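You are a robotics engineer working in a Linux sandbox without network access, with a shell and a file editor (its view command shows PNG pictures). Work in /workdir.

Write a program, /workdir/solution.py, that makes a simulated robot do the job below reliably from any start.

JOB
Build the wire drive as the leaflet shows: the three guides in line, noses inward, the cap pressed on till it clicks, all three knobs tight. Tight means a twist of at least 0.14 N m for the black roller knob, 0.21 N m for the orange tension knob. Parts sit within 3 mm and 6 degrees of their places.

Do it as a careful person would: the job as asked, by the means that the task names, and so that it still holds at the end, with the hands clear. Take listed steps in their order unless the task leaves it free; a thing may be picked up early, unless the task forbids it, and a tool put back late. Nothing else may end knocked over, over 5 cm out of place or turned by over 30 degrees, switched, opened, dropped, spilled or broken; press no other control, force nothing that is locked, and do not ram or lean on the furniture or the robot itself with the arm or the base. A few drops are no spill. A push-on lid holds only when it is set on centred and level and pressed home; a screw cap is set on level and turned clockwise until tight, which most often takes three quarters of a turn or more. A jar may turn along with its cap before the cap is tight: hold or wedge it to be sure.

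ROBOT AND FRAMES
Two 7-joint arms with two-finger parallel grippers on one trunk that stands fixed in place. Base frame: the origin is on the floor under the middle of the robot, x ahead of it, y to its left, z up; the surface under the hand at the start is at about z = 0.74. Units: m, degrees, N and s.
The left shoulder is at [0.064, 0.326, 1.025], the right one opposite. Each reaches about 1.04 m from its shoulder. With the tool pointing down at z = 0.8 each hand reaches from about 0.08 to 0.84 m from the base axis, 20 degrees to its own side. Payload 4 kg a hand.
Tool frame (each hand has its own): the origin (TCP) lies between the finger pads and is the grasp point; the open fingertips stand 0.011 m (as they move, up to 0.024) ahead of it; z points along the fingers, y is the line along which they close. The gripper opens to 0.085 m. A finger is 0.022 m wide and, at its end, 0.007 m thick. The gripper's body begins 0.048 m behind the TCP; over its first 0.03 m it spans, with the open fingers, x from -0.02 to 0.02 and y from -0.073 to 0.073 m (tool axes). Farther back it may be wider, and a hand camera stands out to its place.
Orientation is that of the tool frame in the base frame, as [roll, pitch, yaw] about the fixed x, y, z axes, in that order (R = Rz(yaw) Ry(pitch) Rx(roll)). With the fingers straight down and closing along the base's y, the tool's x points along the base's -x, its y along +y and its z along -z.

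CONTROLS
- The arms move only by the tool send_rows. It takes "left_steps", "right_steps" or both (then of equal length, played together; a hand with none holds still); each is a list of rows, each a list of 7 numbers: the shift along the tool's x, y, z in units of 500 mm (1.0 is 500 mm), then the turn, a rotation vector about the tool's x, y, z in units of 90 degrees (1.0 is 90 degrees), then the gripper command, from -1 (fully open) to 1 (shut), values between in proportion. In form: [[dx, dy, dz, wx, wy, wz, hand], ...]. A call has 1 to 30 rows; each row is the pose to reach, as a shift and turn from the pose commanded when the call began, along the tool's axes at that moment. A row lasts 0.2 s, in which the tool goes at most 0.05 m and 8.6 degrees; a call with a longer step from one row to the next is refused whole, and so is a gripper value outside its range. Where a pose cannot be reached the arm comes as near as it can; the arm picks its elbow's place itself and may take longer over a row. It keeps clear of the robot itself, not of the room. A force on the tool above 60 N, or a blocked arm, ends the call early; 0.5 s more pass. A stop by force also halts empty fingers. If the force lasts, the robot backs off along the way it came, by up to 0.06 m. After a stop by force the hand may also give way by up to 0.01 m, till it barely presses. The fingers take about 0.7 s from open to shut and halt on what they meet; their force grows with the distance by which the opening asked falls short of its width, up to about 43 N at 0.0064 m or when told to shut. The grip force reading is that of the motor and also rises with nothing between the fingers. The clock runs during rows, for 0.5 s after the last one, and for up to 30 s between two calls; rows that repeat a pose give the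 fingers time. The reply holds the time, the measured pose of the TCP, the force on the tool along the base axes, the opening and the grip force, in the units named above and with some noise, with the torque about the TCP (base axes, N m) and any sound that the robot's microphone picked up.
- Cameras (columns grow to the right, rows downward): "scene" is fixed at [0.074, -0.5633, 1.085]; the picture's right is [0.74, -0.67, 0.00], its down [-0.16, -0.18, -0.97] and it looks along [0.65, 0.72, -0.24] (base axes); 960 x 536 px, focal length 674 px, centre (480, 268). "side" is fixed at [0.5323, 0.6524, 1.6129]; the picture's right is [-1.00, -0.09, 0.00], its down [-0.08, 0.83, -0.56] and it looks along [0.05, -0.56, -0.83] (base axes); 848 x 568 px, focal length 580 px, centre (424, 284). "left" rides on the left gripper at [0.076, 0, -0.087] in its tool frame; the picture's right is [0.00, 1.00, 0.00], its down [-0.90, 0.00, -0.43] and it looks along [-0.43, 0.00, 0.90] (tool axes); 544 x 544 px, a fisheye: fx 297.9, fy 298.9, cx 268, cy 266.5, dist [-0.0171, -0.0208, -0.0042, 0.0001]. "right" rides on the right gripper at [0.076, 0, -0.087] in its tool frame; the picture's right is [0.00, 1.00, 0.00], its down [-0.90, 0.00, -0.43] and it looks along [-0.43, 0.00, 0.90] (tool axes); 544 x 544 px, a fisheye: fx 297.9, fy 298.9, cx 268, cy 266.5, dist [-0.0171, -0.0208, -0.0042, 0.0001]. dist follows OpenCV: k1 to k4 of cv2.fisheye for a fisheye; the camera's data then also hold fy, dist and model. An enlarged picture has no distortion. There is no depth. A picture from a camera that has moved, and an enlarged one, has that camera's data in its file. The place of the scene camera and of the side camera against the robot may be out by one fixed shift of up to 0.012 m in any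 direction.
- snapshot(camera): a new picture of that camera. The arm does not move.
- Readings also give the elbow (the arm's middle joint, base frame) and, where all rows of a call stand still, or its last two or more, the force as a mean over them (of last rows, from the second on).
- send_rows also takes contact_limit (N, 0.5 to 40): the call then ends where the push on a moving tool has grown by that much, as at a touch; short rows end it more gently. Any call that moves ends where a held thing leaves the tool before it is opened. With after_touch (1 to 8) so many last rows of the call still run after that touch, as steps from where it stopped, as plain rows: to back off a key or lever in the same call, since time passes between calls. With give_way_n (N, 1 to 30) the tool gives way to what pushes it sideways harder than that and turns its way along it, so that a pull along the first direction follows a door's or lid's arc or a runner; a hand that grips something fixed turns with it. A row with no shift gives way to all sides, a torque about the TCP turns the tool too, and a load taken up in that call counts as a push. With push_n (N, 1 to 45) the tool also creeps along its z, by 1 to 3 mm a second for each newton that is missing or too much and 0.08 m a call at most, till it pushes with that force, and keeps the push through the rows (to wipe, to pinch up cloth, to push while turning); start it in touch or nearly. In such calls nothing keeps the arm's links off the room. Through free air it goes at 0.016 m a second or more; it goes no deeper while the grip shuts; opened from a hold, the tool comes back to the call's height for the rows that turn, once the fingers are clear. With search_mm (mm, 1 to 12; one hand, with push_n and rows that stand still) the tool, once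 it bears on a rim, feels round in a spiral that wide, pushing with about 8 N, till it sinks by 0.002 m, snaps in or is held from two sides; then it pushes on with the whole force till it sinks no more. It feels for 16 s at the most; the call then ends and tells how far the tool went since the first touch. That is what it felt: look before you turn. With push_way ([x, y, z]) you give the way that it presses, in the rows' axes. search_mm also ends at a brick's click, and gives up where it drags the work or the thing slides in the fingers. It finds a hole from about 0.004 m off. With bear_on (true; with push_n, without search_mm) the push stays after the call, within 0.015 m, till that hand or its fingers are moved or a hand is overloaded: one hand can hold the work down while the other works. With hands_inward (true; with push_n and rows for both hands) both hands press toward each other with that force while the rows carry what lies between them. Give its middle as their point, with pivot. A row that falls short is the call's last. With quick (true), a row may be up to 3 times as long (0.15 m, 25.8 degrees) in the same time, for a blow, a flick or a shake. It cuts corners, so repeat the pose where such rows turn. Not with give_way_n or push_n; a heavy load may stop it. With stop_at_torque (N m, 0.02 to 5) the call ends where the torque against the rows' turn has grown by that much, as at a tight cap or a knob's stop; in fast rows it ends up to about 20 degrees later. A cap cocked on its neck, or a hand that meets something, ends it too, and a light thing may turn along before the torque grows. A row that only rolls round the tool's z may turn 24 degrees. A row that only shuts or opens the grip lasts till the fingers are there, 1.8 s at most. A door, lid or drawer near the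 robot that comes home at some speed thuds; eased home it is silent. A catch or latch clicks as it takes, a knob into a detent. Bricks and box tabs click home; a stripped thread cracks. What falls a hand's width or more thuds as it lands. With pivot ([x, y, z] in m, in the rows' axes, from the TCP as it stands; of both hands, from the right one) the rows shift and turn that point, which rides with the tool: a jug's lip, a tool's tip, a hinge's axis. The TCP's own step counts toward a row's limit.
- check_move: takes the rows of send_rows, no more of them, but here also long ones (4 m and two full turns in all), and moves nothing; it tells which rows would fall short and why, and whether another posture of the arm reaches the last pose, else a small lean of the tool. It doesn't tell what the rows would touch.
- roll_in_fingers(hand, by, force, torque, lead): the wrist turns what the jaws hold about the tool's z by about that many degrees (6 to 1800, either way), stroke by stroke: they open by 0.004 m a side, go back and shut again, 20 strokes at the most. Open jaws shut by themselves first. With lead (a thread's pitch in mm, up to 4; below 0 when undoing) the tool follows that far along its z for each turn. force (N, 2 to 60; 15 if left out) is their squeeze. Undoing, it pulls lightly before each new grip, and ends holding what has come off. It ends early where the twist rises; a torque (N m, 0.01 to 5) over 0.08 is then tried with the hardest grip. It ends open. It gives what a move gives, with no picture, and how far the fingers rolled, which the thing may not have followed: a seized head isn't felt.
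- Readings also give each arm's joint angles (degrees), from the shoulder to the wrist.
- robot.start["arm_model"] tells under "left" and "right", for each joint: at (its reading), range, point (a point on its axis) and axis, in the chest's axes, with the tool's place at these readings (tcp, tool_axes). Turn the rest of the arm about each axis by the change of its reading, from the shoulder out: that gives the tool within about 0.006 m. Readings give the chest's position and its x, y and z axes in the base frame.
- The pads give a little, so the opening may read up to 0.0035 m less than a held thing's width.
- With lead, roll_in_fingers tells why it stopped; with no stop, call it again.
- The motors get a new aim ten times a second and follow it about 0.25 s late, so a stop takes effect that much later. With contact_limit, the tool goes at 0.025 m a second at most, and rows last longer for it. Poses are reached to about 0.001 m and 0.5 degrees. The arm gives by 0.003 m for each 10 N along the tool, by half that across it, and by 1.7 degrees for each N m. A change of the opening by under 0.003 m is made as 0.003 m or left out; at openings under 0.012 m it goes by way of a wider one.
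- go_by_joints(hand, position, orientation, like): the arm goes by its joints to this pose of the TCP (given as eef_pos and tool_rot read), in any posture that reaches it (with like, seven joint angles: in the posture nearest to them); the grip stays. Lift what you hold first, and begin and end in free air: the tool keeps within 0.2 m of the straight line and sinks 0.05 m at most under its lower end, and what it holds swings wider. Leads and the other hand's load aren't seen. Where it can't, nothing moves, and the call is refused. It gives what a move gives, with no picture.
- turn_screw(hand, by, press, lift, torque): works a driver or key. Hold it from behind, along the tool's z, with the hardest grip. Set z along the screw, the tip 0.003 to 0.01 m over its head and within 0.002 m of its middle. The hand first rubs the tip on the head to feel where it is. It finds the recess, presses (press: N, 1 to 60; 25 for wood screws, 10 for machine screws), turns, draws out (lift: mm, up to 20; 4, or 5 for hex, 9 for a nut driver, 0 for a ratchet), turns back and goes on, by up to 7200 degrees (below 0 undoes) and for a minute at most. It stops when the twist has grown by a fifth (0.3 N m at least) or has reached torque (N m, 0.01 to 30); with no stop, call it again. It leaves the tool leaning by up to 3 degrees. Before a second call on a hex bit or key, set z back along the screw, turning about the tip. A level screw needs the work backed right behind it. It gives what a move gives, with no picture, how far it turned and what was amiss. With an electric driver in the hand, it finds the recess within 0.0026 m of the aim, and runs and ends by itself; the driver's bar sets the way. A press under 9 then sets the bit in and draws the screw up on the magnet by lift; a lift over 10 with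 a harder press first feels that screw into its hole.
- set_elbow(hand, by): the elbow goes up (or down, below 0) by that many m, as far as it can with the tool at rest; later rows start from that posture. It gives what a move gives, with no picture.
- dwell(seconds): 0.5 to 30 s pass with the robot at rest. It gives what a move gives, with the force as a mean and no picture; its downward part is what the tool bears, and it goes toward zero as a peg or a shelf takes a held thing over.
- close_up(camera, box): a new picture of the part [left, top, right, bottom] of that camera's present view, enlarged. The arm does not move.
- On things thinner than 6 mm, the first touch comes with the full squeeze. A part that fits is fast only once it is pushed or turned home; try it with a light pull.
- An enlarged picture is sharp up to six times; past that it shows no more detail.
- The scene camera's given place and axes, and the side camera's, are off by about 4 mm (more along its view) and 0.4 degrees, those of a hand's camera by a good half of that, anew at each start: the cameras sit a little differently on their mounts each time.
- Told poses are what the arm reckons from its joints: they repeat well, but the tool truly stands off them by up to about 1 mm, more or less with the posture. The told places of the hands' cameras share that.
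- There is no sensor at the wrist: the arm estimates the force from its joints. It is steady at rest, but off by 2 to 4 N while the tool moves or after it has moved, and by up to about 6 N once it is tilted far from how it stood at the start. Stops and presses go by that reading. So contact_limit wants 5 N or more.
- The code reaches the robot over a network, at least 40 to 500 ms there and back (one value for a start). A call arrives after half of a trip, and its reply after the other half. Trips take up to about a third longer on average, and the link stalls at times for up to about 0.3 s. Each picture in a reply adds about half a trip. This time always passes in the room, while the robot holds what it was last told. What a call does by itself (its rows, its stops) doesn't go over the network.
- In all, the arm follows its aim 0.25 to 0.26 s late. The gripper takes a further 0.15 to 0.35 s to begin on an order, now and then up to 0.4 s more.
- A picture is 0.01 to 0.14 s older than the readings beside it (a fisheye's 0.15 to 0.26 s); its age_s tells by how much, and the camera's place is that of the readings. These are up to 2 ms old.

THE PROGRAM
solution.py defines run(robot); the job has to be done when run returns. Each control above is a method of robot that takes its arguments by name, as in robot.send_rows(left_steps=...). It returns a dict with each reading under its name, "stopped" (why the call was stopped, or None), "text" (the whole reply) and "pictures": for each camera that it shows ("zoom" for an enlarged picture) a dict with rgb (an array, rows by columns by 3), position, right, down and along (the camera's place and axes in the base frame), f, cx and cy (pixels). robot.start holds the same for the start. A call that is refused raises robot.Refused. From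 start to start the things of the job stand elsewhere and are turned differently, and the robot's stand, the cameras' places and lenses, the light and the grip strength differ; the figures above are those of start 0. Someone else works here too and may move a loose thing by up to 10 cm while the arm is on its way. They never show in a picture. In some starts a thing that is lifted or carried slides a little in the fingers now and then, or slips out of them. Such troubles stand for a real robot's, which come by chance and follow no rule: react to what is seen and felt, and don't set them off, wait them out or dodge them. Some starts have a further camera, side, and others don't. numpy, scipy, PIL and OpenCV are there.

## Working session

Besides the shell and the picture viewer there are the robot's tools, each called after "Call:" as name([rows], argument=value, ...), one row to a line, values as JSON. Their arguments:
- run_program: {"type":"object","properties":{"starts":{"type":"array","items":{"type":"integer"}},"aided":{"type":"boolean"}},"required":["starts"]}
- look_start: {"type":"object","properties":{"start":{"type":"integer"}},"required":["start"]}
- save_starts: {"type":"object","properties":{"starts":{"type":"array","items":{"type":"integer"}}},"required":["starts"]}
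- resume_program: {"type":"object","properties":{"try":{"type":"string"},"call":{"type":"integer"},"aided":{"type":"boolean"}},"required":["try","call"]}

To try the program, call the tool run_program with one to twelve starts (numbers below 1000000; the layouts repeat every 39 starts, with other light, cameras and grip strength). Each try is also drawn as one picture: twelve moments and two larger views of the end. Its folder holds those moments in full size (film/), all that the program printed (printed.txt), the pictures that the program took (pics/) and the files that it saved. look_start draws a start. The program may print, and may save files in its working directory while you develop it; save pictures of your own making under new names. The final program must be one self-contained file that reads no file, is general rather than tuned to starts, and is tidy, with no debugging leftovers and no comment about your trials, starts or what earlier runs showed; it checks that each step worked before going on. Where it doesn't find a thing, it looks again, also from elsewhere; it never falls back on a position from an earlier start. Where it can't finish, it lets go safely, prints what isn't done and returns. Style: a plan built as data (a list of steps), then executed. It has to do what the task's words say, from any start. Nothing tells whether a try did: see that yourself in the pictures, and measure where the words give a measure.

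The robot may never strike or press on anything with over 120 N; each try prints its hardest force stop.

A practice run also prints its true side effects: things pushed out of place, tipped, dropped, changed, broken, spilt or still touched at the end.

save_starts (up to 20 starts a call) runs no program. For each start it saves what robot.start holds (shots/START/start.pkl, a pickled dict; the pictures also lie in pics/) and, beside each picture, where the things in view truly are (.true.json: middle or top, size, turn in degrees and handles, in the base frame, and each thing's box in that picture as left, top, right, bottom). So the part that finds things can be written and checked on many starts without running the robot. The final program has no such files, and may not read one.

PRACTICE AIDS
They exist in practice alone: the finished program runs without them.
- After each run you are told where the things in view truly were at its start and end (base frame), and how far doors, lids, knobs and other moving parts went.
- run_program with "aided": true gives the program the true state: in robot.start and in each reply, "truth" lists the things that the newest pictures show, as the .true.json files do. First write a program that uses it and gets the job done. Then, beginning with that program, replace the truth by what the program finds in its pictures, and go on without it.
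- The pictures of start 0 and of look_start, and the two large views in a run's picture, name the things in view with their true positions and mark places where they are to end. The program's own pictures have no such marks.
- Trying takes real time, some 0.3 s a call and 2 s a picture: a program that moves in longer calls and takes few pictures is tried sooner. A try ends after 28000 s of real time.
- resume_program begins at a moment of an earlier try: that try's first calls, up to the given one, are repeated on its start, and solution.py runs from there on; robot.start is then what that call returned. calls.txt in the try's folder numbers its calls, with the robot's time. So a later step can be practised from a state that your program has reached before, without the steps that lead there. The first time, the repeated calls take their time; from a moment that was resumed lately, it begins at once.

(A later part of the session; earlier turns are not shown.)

```bash
cd /workdir && sed -n 420,700p src/h_job.py
```

```text
        self.doubts, self.failures = [], []

    def reach_for(self, place, kind, opening, rise):
        """Brings a hand over a seated part; gives the route and the tool's pose at the part."""
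        route = self.route(kind, place, self.seats(place), place.tight > 0)
        if route.cost == np.inf:
            raise Hopeless("no hand can get at it")
        arm, in_base = route.arm, inv(self.base) @ route.put
        self.use(arm)
        arm.fingers(opening, wait=False)
        arm.travel(shift(z=rise) @ route.put, self.clear_height())
        self.sight_base(arm)
        return route, self.base @ in_base

    # ---- parts that have gone missing

    def examine(self, kind, middles, hints):
        """The best sighting of a part in the tiles with those middles, from three sides."""
        areas = [around(shift(*middle), TILE + 0.7 * kind.radius, -15, 15) for middle in middles]
        views = list(zip(*self.circle(self.arm_for(np.mean(middles, 0)), areas)))
        for part in self.parts:  # a falling part may have shoved its neighbours
            if norm(part.pose[:3, 3] - middles[0]) < TILE + part.kind.radius:
                fit = max((locate(view, part.kind, part.pose, [], 20, 180) for view in views[0]), key=lambda f: f.score)
                part.pose = fit.pose if fit.score > 0.55 and fit.count > 100 else part.pose
        found, missed = [], [apply(route.take, (0, 0, fingertip(route.hold.grip.width))) for route in self.failures]
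        for middle in middles:
            score, pose = find_fallen(views.pop(0), kind, middle, self.bodies(), hints)
            found.append(Sighting(score - 0.08 * sum(norm(p - apply(pose, kind.centre)) < 25 for p in missed), pose))
        return ranked(found)[0]

    def confirm(self, part):
        """The pose of a newly seen part, going by a closer look from three sides."""
        self.parts.remove(part)
        score, pose = self.examine(part.kind, [apply(part.pose, part.kind.centre)], [part.pose])
        if score < 0.3:
            return part.pose
        pose = part.kind.righted(pose)
        if lean(pose) > 20 or pose[2, 3] > TABLE + 6:
            return pose
        return shift(*(apply(pose, part.kind.centre) - apply(part.pose, part.kind.centre))[:2]) @ part.pose

    def hunt(self, kind):
        """The pose of a missing part. The longer nothing better shows, the less clear a sighting may be."""
        near = self.doubts[0] if self.doubts else self.active.tool[:3, 3]
        lookouts = [*((doubt[:2], 0) for doubt in self.doubts), *self.lookouts(near)]
        plate_turn = 0 if norm(near[:2] - self.base[:2, 3]) < 160 else len(lookouts) - 1
        patience = min(5 + 8 * len(self.failures), len(lookouts) - 1)
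        place = next(place for place in PLACES if place not in self.seated)
        best, examined = Sighting(0.0, None), []
        for n, (spot, roll) in enumerate(lookouts):
            blobs = self.scan(spot, roll)
            if kind not in self.missing():
                return self.confirm(self.loose(kind)[-1])
            for blob in sorted(blobs, key=lambda blob: norm(blob.point - near)):
                if (best.score < 0.55 and norm(blob.colour - kind.colour) < 0.6 and blob.area < 2 * kind.outline
                        and self.bench.distance(blob.point[None])[0] > 0
                        and all(norm(blob.point - point) > 15 for point in examined)):
                    examined.append(blob.point)
                    best = ranked([best, self.examine(kind, [blob.point], [])])[0]
            if n == plate_turn and best.score < 0.55:
                hints = [self.base @ place.seat @ shift(z=place.rest)] if place.kind is kind else []
                best = ranked([best, self.examine(kind, apply(self.base, OVER_PLATE), hints)])[0]
            if best.score > np.interp(n, (0, patience), (0.55, 0.3)):
                return best.pose
        raise Hopeless(f"the {kind.name} is not to be seen")

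    def rescue(self, kind, pose):
        """Takes a part that lies in any pose, and puts it on the table: standing, or at least nearer to that."""
        for play, skew in ((8, 0), (3, 0), (12, 15), (20, 30)):
            route = self.rescue_route(kind, pose, play, skew)
            if route.arm is not None:
                break
        else:
            if not self.make_room(Part(kind, pose)):
                raise Hopeless(f"no hand can get at the {kind.name}")
            self.doubts = [pose[:3, 3]]
            return
        arm, self.doubts = route.arm, [pose[:3, 3]]
        self.use(arm)
        arm.fingers(route.hold.grip.width + play, wait=False)
        with self.trying(route):
            arm.travel(route.take @ shift(z=-45), self.clear_height())
            self.grasp(arm, route.hold, route.take, 3.5)
            self.load = Load(arm, kind, route.hold, route.hold.tool)
            out = shift(z=40) @ arm.tool if pose[2, 3] > TABLE + PLATE / 2 else arm.tool @ shift(z=-45)
            if arm.move(out, 4, contact_limit=15) and arm.opening > route.hold.grip.width - 3.5:
                self.let_go()
                raise Trouble("it is caught")
        self.set_down(route.put)

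    def gather(self):
        """Finds the missing parts; one that has toppled or lies on the base is stood on the table."""
        for _ in range(ATTEMPTS):
            if not self.missing():
                return
            kind, place = self.missing()[0], next(place for place in PLACES if place not in self.seated)
            pose = kind.righted(self.hunt(kind))
            errors = np.array([gap(seat, pose) for seat in self.seats(place)])
            error = errors[norm(errors[:, 3:]).argmin()]
            if lean(pose) < 12 and pose[2, 3] < TABLE + 5:
                self.parts.append(Part(kind, level(pose, TABLE)))
            elif (kind is place.kind and norm(error[:2]) < 2.8 and error[2] < place.rest + 2.5 and lean(pose) < 8
                  and (kind.folds not in (1, 2) or abs(error[5]) < 4)):
                self.seated.append(place)
            else:
                self.rescue(kind, pose)
        raise Hopeless(f"the {kind.name} cannot be made to stand")

    # ---- turning knobs

    def leeway(self, arm, place, tool):
        """How far the tool can swing from that pose about a knob's axis, clockwise (below 0) and the other way."""
        axis, limits = (self.base @ place.seat)[:3, 3], []
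        points, obstacles = hand_points(place.kind.grips[0].width + 8), self.bodies(but=place)
        for way in (-1, 1):
            angle = 0
            while abs(angle) < 170:
                T = about(axis, angle + 5 * way) @ tool
                if (arm.spare_reach(T) < 5 or way * arm.wrist_roll(T) > 155
                        or distances(apply(T, points), obstacles).min() < 0.5):
                    break
                angle += 5 * way
            limits.append(angle)
        return limits

    def swing(self, arm, place, tool, angle, gripping):
        """Swings the hand about a knob's axis to that angle from the pose; tells whether the twist stopped it."""
        axis, start = (self.base @ place.seat)[:3, 3], arm.swung(tool)
        rows = 30 if gripping else 2 + int(abs(angle - start) / 7)
        poses = [about(axis, a) @ tool for a in np.linspace(start, angle, rows + 1)[1:]]
        return arm.follow(poses, stop_at_torque=place.tight + 0.16) if gripping else arm.glide(poses)

    def stroke(self, arm, place, tool, start, end):
        """Grips the knob with the hand swung to one angle, and turns it to the other."""
        self.swing(arm, place, tool, start, False)
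        arm.fingers(0)
        stiff = self.swing(arm, place, tool, end, True)
        arm.fingers(place.kind.grips[0].width + 8)
        return stiff

    def sight_knob(self, arm, place):
        """A knob's pose in the base's frame, with its height."""
        kind, seat, others = place.kind, self.base @ place.seat, self.bodies(but=place)
        view = arm.look(around(seat, kind.radius + 6, 0, kind.height))
        pose = locate(view, kind, seat, others, 6, 180).pose
        return refine(view, kind.shape, pose, (3, 3, 3, 0.01, 0.01, 3), others, depth=0.01).pose

    def holds_fast(self, arm, place, hold, tool):
        """Whether the knob is down, and stays as it is under well over its twist or the slipping hardest grip."""
        fold, before = 360 / place.kind.folds, self.sight_knob(arm, place)
        if before[2, 3] > (self.base @ place.seat)[2, 3] + 3:
            return False
        ahead, back = self.leeway(arm, place, tool)
        start = np.clip(arm.swung(tool), ahead + 1.25 * fold, back - fold / 2)
        start += wrap(heading(before) - heading(tool @ inv(hold.tool)) - start, fold)
        self.stroke(arm, place, tool, start, start - 0.75 * fold)
        return abs(wrap(heading(self.sight_knob(arm, place)) - heading(before), fold)) < fold / 7

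    # ---- the plan's actions

    def seat(self, place):
        """Brings a part to its seat, by way of a free spot where one hold will not do well for both ends."""
        kind, turning = place.kind, place.tight > 0

        def choose():
            routes = [(part, self.route(kind, part, self.seats(place), turning)) for part in self.loose(kind)]
            return min(routes, key=lambda r: r[1].cost)

        self.gather()
        if place in self.seated:
            return
        if place.covers:
            self.align(place.covers)
        part, route = choose()
        if route.cost > DETOUR and route.cost > DETOUR + self.route(kind, None, self.seats(place), turning).cost:
            if not self.relay(part, heading(self.base @ place.seat)):
                self.parts.remove(part)
                self.rescue(kind, part.pose)
                self.gather()
            part, route = choose()
        if route.cost == np.inf:
            raise Trouble("no hand can bring it to its seat")
        self.take(part, route)
        self.insert(place, route.put)
        self.check_seat(route.arm, place)

    def align(self, place):
        """Looks whether a seated part is still in line, and seats it anew if not."""
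        if place not in self.seated:
            return self.seat(place)
        route, _ = self.reach_for(place, place.kind, 40, 40)
        self.seated.remove(place)
        return self.check_seat(route.arm, place)

    def press(self, place):
        """Pushes the cap home with the shut fingers."""
        top = place.kind.height
        route, tool = self.reach_for(place, replace(place.kind, grips=[Grip(0, 0, top, top)]), 0, 35)
        arm = route.arm
        arm.settle(shift(z=6) @ tool)
        arm.move(shift(z=-3) @ tool, 1, contact_limit=8)
        arm.follow([arm.tool] * 12, push_n=32, push_way=arm.down)
        home = arm.tool[2, 3] < tool[2, 3] + 2
        arm.rise(35)
        if not (home or any("snap" in sound or "click" in sound for sound in self.sounds)):
            raise Trouble("it has not clicked")

    def screw(self, place):
        """Turns a knob down till it is tight."""
        route, tool = self.reach_for(place, place.kind, place.kind.grips[0].width + 10, 28)
        arm, tool = route.arm, shift(z=place.rest / 3) @ tool
        arm.settle(shift(z=26) @ tool)
        if arm.move(shift(z=1) @ tool, 4, contact_limit=8):
            raise Trouble("the hand met something on its way down")
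        turns = 0
        while turns < 4 * place.rest / PITCH:
            if route.hold.tilt:
                ahead, back = self.leeway(arm, place, tool)
                back = min(back, ahead + 170)
                stiff = self.stroke(arm, place, tool, back, ahead) or turns > place.rest / PITCH - 1
                turns += max(back - ahead, 60) / 360
            else:
                stiff = arm.call("roll_in_fingers", hand=arm.side, by=1800, lead=PITCH, torque=place.tight + 0.08)
                turns += max(arm.reply.get("fingers rolled", 0), 180) / 360
                arm.settle(about(tool[:3, 3], arm.swung(tool)) @ tool, 0.5)
            if stiff and self.holds_fast(arm, place, route.hold, tool):
                return arm.rise(28)
        raise Trouble("it does not get tight")

    # ---- running the plan

    def free_hand(self):
        """Takes the hand up from whatever it was at, and puts down what it holds."""
        arm = self.active
        if self.load is not None and arm.opening < self.load.hold.grip.width - 3:
            self.doubts.insert(0, arm.tool[:3, 3])
            self.load = None
        if self.load is None:
            arm.fingers(min(OPEN, max(arm.opening + 6, OPEN * (1 - arm.command) / 2)))
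        arm.rise(self.clear_height() - arm.tool[2, 3])
        if self.base is None and not self.search(lambda: self.base is not None, arm.tool[:3, 3]):
            raise Hopeless("the base is not to be seen")
        if self.load is not None:
            self.put_away()

    def persist(self, name, action, *arguments):
        """Tries an action till it has worked."""
        for attempt in range(ATTEMPTS):
            try:
                if attempt:
                    self.free_hand()
                return action(*arguments)
            except (Trouble, ValueError, cv2.error) as trouble:  # the latter two come of a fit that has run wild
                print(f"{name}: {trouble}")
        raise Hopeless(f"{name} has failed too often")

    def withdraw(self):
        """Lets go of everything and takes the hand out of the way."""
        for move in (self.free_hand, self.free_hand, lambda: self.park(self.active)):
            try:
                move()
            except (Trouble, Hopeless) as trouble:
                print(f"withdrawing: {trouble}")


def run(robot):
    job, steps = Job(robot), [(f"{action} the {place.kind.name}", action, place) for action, place in PLAN]
    try:
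        job.persist("look the bench over", job.survey)
        while steps:
            name, action, place = steps[0]
            job.persist(name, getattr(job, action), place)
            steps.pop(0)
    except Hopeless as reason:
        print(f"Stopped: {reason}.")
    job.withdraw()
    print(f"Not done: {', '.join(name for name, *_ in steps)}." if steps else "The wire drive is built.")
```

```bash
cd /workdir && cat src/a_head.py src/c_parts.py src/g_plan.py
```

```text
"""Builds the wire drive of the leaflet with two arms and their hand cameras.

Lengths are in mm and angles in degrees. A pose is a 4 x 4 matrix in the robot's base frame, unless its
name says otherwise. Things are found by fitting the edges of their models to enlarged pictures.
"""
from collections import namedtuple
from contextlib import contextmanager
from copy import copy, deepcopy
from dataclasses import dataclass, replace
from functools import cached_property, lru_cache
from itertools import product

import cv2
import numpy as np
from scipy.optimize import least_squares
from scipy.spatial.transform import Rotation

# ---------------------------------------------------------------- poses


def shift(x=0.0, y=0.0, z=0.0):
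    T = np.eye(4)
    T[:3, 3] = x, y, z
    return T


def turn(x=0.0, y=0.0, z=0.0):
    T = np.eye(4)
    T[:3, :3] = Rotation.from_rotvec([x, y, z], degrees=True).as_matrix()
    return T


def inv(T):
    return np.linalg.inv(T)


def apply(T, points):
    return np.asarray(points, float) @ T[:3, :3].T + T[:3, 3]


def nudged(T, d):
    """T shifted by d[:3] and turned about its own origin by d[3:], both along the base axes."""
    N = turn(*d[3:]) @ T
    N[:3, 3] = T[:3, 3] + d[:3]
    return N


def rotvec(T):
    return Rotation.from_matrix(T[:3, :3]).as_rotvec(degrees=True)


def gap(A, B):
    """The nudge that takes A to B."""
    return np.r_[B[:3, 3] - A[:3, 3], rotvec(B @ inv(A))]


def norm(v):
    return np.linalg.norm(v, axis=-1)


def unit(v):
    return v / (norm(v)[..., None] + 1e-12)


def wrap(angle, period=360.0):
    return (angle + period / 2) % period - period / 2


def heading(T):
    return np.degrees(np.arctan2(T[1, 0], T[0, 0]))


def lean(T):
    return np.degrees(np.arccos(np.clip(T[2, 2], -1, 1)))


def level(T, z):
    """The pose stood upright at that height."""
    return shift(T[0, 3], T[1, 3], z) @ turn(z=heading(T))


def about(point, angle):
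    """The turn about the upright line through the point."""
    return shift(*point) @ turn(z=angle) @ shift(*-np.array(point))


def around(T, radius, low, high):
    """The corners of a box in the frame T."""
    return apply(T, list(product((-radius, radius), (-radius, radius), (low, high))))


# ---------------------------------------------------------------- the kit

TABLE = 740.0
PLATE = 78.0  # the top of the base's plate over the table


def base_shape():
    """The origin is on the plate's top in the middle of the wire's line; x runs with the wire."""
    base = Shape(1.6).rectangle(-94.1, 94.1, -64.1, 68.8, -1.3).rectangle(-70.1, -20.05, -62.2, -50.1, 0)
    base.solid(-75, 75, -45, 50, -PLATE, -50).solid(-95, 95, -65, 70, -50, -3).solid(-92, 92, -62, 67, -3, 0)
    base.lathe([(3, 0), (3, 12.4), (2, 13.9)]).lathe([(5, 0), (5, 18), (3.8, 19.9)], 0, -36)
    base.lathe([(8, 0), (8, 22.5), (3.9, 22.5), (3.9, 36.8), (3, 38.5)], 0, 52)
    for side in (-1, 1):
        for y in (-52.2, 56.9):
            base.ring(5.55, 0.15, side * 80, y).solid(side * 80 - 10, side * 80 + 10, y - 10, y + 10, -PLATE, -50)
        base.lathe([(5, 0), (5, 20.6), (3.8, 22.5), (3, 22.5), (3, 28), (2, 29.5)], side * 30, -20)
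        base.lathe([(4, 0), (4, 29.7), (2.8, 31.5)], side * 30, 20)
        x = side * 72
        base.rectangle(x - 10.3, x + 10.3, -12.2, 12.2, 8.4).rectangle(x - 7.4, x + 7.4, -9.45, 9.45, 8.4)
        base.solid(x - 10.3, x + 10.3, -12.2, 12.2, 0, 8.4)
    return base


def end_guide_shape():
    return Shape().block(-6.75, 6.75, -8.8, 8.8, 0.3, 31.9).rod([(4, 7), (4, 17), (1.8, 26)], 16)


def bridge_shape():
    corners = [(-42, -11), (42, -11), (42, 11), (12, 11), (12, 44), (-12, 44), (-12, 11), (-42, 11)]
    bridge = Shape().outline(corners, 0).outline(corners, 8).solid(-42, 42, -11, 11, 0, 8).solid(-12, 12, 0, 44, 0, 8)
    return bridge.bore(4.6, 8, -30, 0).bore(4.6, 8, 30, 0).bore(4.6, 8, 0, 32).block(-16.6, 16.6, -5.2, 5.2, 8, 19.7)


@dataclass(frozen=True)
class Grip:
    """Where the pads may bear on a part."""
    heading: float  # of the line of closing, in the part's frame
    width: float
    low: float  # the strip on which they bear reaches from this height
    high: float  # to this one
    x: float = 0.0
    y: float = 0.0
    axial: bool = False  # the line of closing is the part's axis instead, and the strip runs outward

    @property
    def frame(self):
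        """The frame with y along the line of closing and z along the strip."""
        return shift(z=self.width / 2) @ turn(x=90) if self.axial else shift(self.x, self.y) @ turn(z=self.heading + 90)


def pinch(thickness, inner, outer):
    return Grip(0, thickness, inner, outer, axial=True)


@dataclass(eq=False)
class Kind:
    name: str
    colour: tuple  # the log of red and of blue over green
    radius: float
    height: float
    folds: int  # it looks the same after a turn of 360 / folds degrees (0: after any turn)
    shape: Shape
    grips: list  # the best first
    spare_grips: list  # further ones, for a part that has fallen
    reversible: bool = False  # it is the same upside down

    @cached_property
    def plain(self):
        return self.shape.smoothed()

    @property
    def centre(self):
        return np.r_[self.shape.middle[:2], self.height / 2]

    @property
    def outline(self):
        """About the most that it covers of a picture, as an area."""
        return 4 * self.radius * max(self.radius, self.height)

    def righted(self, pose):
        """Of the poses in which it looks the same, the more upright."""
        return pose @ shift(z=self.height) @ turn(x=180) if self.reversible and lean(pose) > 90 else pose

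    def squared(self, pose):
        """A lying round part's pose, spun a little so that some of its grips close on a level line."""
        spin = np.degrees(np.arctan2(-pose[2, 0], pose[2, 1]))
        if self.folds == 1 or abs(pose[2, 2]) > 0.5:
            return pose
        return pose @ turn(z=wrap(spin, 15) if self.folds else spin)

    @property
    def likenesses(self):
        folds = self.folds or 36
        return [turn(z=360 * k / folds) for k in range(folds)]


BASE = base_shape()
UNDER_PLATE = Shape().solid(-95, 95, -65, 70, -PLATE, -3)  # from here nothing can be lifted straight up
PINION = Kind(
    "brass pinion", (0.3, -0.9), 14, 10, 28,
    Shape().bore(5.3, 10).star(14.3, 0, 10, 28, 1.8),
    [Grip(0, 27, 2.5, 10)], [Grip(0, 27, 0, 7.5), pinch(10, 6, 14)], reversible=True)
CENTRE_GUIDE = Kind(
    "white centre guide", (0.1, -0.2), 8, 30, 2,
    Shape().ring(3.5, 0).lathe([(7, 0), (7, 29.3)]).rod([(2, 7), (2, 10.4)], 16.3).rod([(2, -7), (2, -10.4)], 16.3),
    [Grip(90, 14, 13, 29), Grip(60, 14, 13, 29), Grip(120, 14, 13, 29), Grip(0, 14, 20.5, 29), Grip(90, 14, 23.5, 29)],
    [Grip(a, 14, *band) for a in range(0, 180, 15) for band in ((0, 12), (20.5, 29))] + [pinch(29.5, -6, 6)])
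CAP = Kind(
    "yellow shaft cap", (0.2, -0.9), 9, 16, 0,
    Shape().ring(5.2, 0).ring(8.9, 11.1).lathe([(8.9, 0.7), (8.9, 14.5)]),
    [Grip(0, 18, 4, 14)], [Grip(0, 18, 0, 10)])
DRIVE_GEAR = Kind(
    "black drive gear", (0.05, -0.05), 20, 22, 40,
    Shape().bore(5.3, 22).lathe([(11, 10), (11, 21), (10, 22)]).star(20.6, 0, 10, 40, 1.6),
    [Grip(0, 22, 12.5, 21)], [Grip(0, 40, 0, 10), pinch(10, 12, 20)])
FEED_ROLLER = Kind(
    "grooved feed roller", (0.1, -0.15), 19, 12, 0,
    Shape().ring(11.3, 11.4).bore(12, 12).lathe([(19, 0.5), (19, 11.4), (18.4, 12)]),
    [Grip(0, 38, 2.5, 11)], [Grip(0, 38, 1, 9.5), pinch(12, 12, 19)], reversible=True)
ROLLER_KNOB = Kind(
    "black roller knob", (0.05, -0.05), 13.5, 23, 8,
    Shape().bore(3.3, 23).ring(7.7, 0).lathe([(13.5, 0), (13.5, 2.2), (7.9, 2.2), (7.9, 9)]).star(13.1, 9, 23, 8, 2.3),
    [Grip(22.5, 25.5, 12, 23)], [Grip(0, 26.5, 8, 18), Grip(22.5, 26.5, 8, 18), Grip(0, 27, 0, 11)])
PRESSURE_ROLLER = Kind(
    "geared pressure roller", (0.1, -0.15), 20, 22, 40,
    Shape().bore(4.3, 21.4).ring(5, 22).lathe([(19, 10), (19, 21.4), (18.4, 22)]).star(20.7, 0, 10, 40, 1.5),
    [Grip(0, 38, 12.5, 21)], [Grip(0, 40, 0, 10), pinch(22, 8, 19)])
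INLET_GUIDE = Kind(
    "blue inlet guide", (-0.4, 0.4), 13, 32, 1, end_guide_shape(),
    [Grip(90, 18, 14, 32), Grip(0, 14, 22.5, 32)], [Grip(90, 18, 0, 18), Grip(0, 14, 0, 9.5), pinch(32, -6, 6)],
    reversible=True)
OUTLET_GUIDE = replace(INLET_GUIDE, name="brass outlet guide", colour=(0.25, -0.85))
BRIDGE = Kind(
    "red pressure bridge", (0.8, -0.2), 44, 20, 1, bridge_shape(),
    [Grip(90, 10.5, 10.5, 19), Grip(0, 36, 10.5, 19)],
    [Grip(0, 24, 0, 8, 0, 28), Grip(0, 24, 0, 8, 0, 37), Grip(90, 22, 0, 8, -30, 0), Grip(90, 22, 0, 8, 30, 0)])
TENSION_KNOB = Kind(
    "orange tension knob", (0.8, -0.6), 14.5, 34, 10,
    Shape().bore(4.3, 34).lathe([(8.8, 0), (8.8, 16)]).star(14.6, 16, 34, 10, 2.3),
    [Grip(18, 28.5, 18, 34)], [Grip(0, 28.5, 16, 28), Grip(18, 28.5, 16, 28), Grip(0, 18, 0, 13)])

NOZZLES = np.array([(x, 0, 16.3) for x in (-10, -9, -8, 8, 9, 10)])  # the centre guide's brass
NOZZLE_TOPS = np.vstack([NOZZLES + way for way in ((0, 0, 2), (0, 1.3, 1.4), (0, -1.3, 1.4))])
PITCH = 1.0  # of the knobs' threads


@dataclass(eq=False)
class Place:
    kind: Kind
    seat: np.ndarray  # in the base's frame
    entry: float  # how far over the seat the part meets its post or socket
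    rest: float = 0.0  # how far over the seat it stays till it is pressed or screwed home
    tight: float = 0.0  # the twist (N m) at which a knob is tight
    covers: "Place" = None  # a part that cannot be set right any more once this one is on


ON_MOTOR = Place(PINION, shift(0, -36, 0), 20)
IN_MIDDLE = Place(CENTRE_GUIDE, shift(0, 0, 0), 14)
OVER_PINION = Place(CAP, shift(0, -36, 10), 10, 1.5)
GEARS = [Place(DRIVE_GEAR, shift(x, -20, 0), 29.5) for x in (-30, 30)]
FEEDS = [Place(FEED_ROLLER, shift(x, -20, 10), 19.5) for x in (-30, 30)]
KNOBS = [Place(ROLLER_KNOB, shift(x, -20, 22.5), 7, 6, 0.14) for x in (-30, 30)]
PRESSERS = [Place(PRESSURE_ROLLER, shift(x, 20, 0), 31.5) for x in (-30, 30)]
AT_INLET = Place(INLET_GUIDE, shift(-72, 0, 0), 8.5)
AT_OUTLET = Place(OUTLET_GUIDE, shift(72, 0, 0) @ turn(z=180), 8.5)
OVER_PRESSERS = Place(BRIDGE, shift(0, 20, 22.5), 16, covers=IN_MIDDLE)
OVER_BRIDGE = Place(TENSION_KNOB, shift(0, 52, 30.5), 8, 6, 0.21)

PLAN = [
    ("seat", ON_MOTOR), ("seat", IN_MIDDLE),
    ("seat", OVER_PINION), ("press", OVER_PINION),
    ("seat", GEARS[0]), ("seat", GEARS[1]),
    ("seat", FEEDS[0]), ("seat", FEEDS[1]),
    ("seat", KNOBS[0]), ("screw", KNOBS[0]), ("seat", KNOBS[1]), ("screw", KNOBS[1]),
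    ("seat", PRESSERS[0]), ("seat", PRESSERS[1]),
    ("seat", AT_INLET), ("seat", AT_OUTLET),
    ("seat", OVER_PRESSERS),
    ("seat", OVER_BRIDGE), ("screw", OVER_BRIDGE),
]
PLACES = [place for action, place in PLAN if action == "seat"]
KINDS = list(dict.fromkeys(place.kind for place in PLACES))


# ---------------------------------------------------------------- choosing how to hold a part

Hold = namedtuple("Hold", "grip tilt tool")  # tool: the tool's pose in the part's frame
Stance = namedtuple("Stance", "cost tool")
Route = namedtuple("Route", "cost arm hold take put", defaults=(None,) * 4)
TILTS = (0, -5, 5, -10, 10, -15, 15, -20, 20, -30, 30)


def holds(kind):
    for tilt, grip in product(TILTS, kind.grips):
        dip = abs(np.sin(np.radians(tilt)))
        aside = np.sign(tilt) * min(4.0, 12 * dip)
        for flip in (0, 180) if kind.folds == 1 else (0,):
            yield Hold(grip, tilt, grip.frame @ shift(z=grip.low + (10 - abs(aside)) * dip) @ turn(z=flip)
                       @ DOWN @ turn(y=tilt) @ shift(x=aside, z=-fingertip(grip.width)))


@lru_cache
def wide_holds(kind):
    """Holds from all round for a part that has fallen, each with what speaks against it; the firmest first."""
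    found, flips = [], (0, 180) if kind.folds == 1 else (0,)
    for grip, flip, tilt, depth, aside in product(kind.grips + kind.spare_grips, flips, range(-180, 180, 15),
                                                  (8, 5, 3, 1), (0, -6, 6, -9, 9)):
        tip, strip = fingertip(grip.width), np.arange(grip.low, grip.high + 0.1)
        tool = shift(z=strip.mean()) @ turn(z=flip) @ DOWN @ turn(y=tilt) @ shift(x=aside, z=depth - tip)
        x, _, z = apply(inv(tool), strip[:, None] * (0, 0, 1)).T
        bearing, tool = np.sum((abs(x) < 9.5) & (z < tip - 1.5)), grip.frame @ tool
        if (bearing >= 4 and kind.shape.distance(apply(tool, hand_points(grip.width + 4))).min() > 1
                and hand_shape(grip.width + 4).distance(apply(inv(tool), kind.shape.points)).min() > 0):
            found.append((max(0, 8 - bearing) + (8 - depth) / 8 + (aside / 7) ** 2, Hold(grip, tilt, tool)))
    return sorted(found, key=lambda f: f[0])


def rests(kind, grip):
    """The steady ways to put a held part down, each with how far that is from standing."""
    for angle, cost in ((0, 0), (90, 20), (-90, 20), (180, 0 if kind.reversible else 40)):
        T = turn(z=grip.heading) @ turn(x=angle) @ turn(z=-grip.heading) @ shift(*-kind.centre)
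        height = -apply(T, kind.shape.points)[:, 2].min()
        if height < 22:
            yield cost, shift(z=height) @ T


def best_stance(arm, tools, opening, moves, obstacles, bench, roomy, roll=0):
    """Of the tool poses the one that is best in reach, also after each of the moves, clear of the obstacles
    by about roomy, and near that roll of the wrist."""
    points, best = hand_points(opening), Stance(np.inf, None)
    near = [(shape, T) for shape, T in obstacles if norm(T[:2, 3] - tools[0][:2, 3]) < 260 or shape is BASE]
    for tool in (tool for tool in tools if slant(tool) < 63):
        spare = min(arm.spare_reach(move @ tool) for move in [np.eye(4), *moves])
        azimuth, *_, elbow, twist, bend, wrist = arm.posture(tool)
        across = -np.sign(arm.shoulder[1]) * azimuth
        cost = (max(0, 25 - spare) / 10 + max(0, abs(wrist) - 140) / 8 + abs(wrist - roll) / 200
                + max(0, slant(tool) - 30) ** 2 / 300 + max(0, abs(twist) - 40) / 20
                + max(0, 35 - bend, bend - 90) / 10 + max(0, across - 62) / 4)
        if (spare > 5 and abs(wrist) < 165 and elbow < 138 and abs(twist) < 75 and 12 < bend < 104 and across < 75
                and cost < best.cost):
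            hand = apply(tool, points)
            room = distances(hand, near).min() if hand[:, 2].min() > TABLE + 2 else 0
            cost += 8 * max(0, 1 - room / roomy) ** 2 if room > 0.1 * roomy else np.inf
            cost += np.clip(10 - bench.distance(hand).min(), 0, 60) / 8
            best = min(best, Stance(cost, tool), key=lambda stance: stance.cost)
    return best
```

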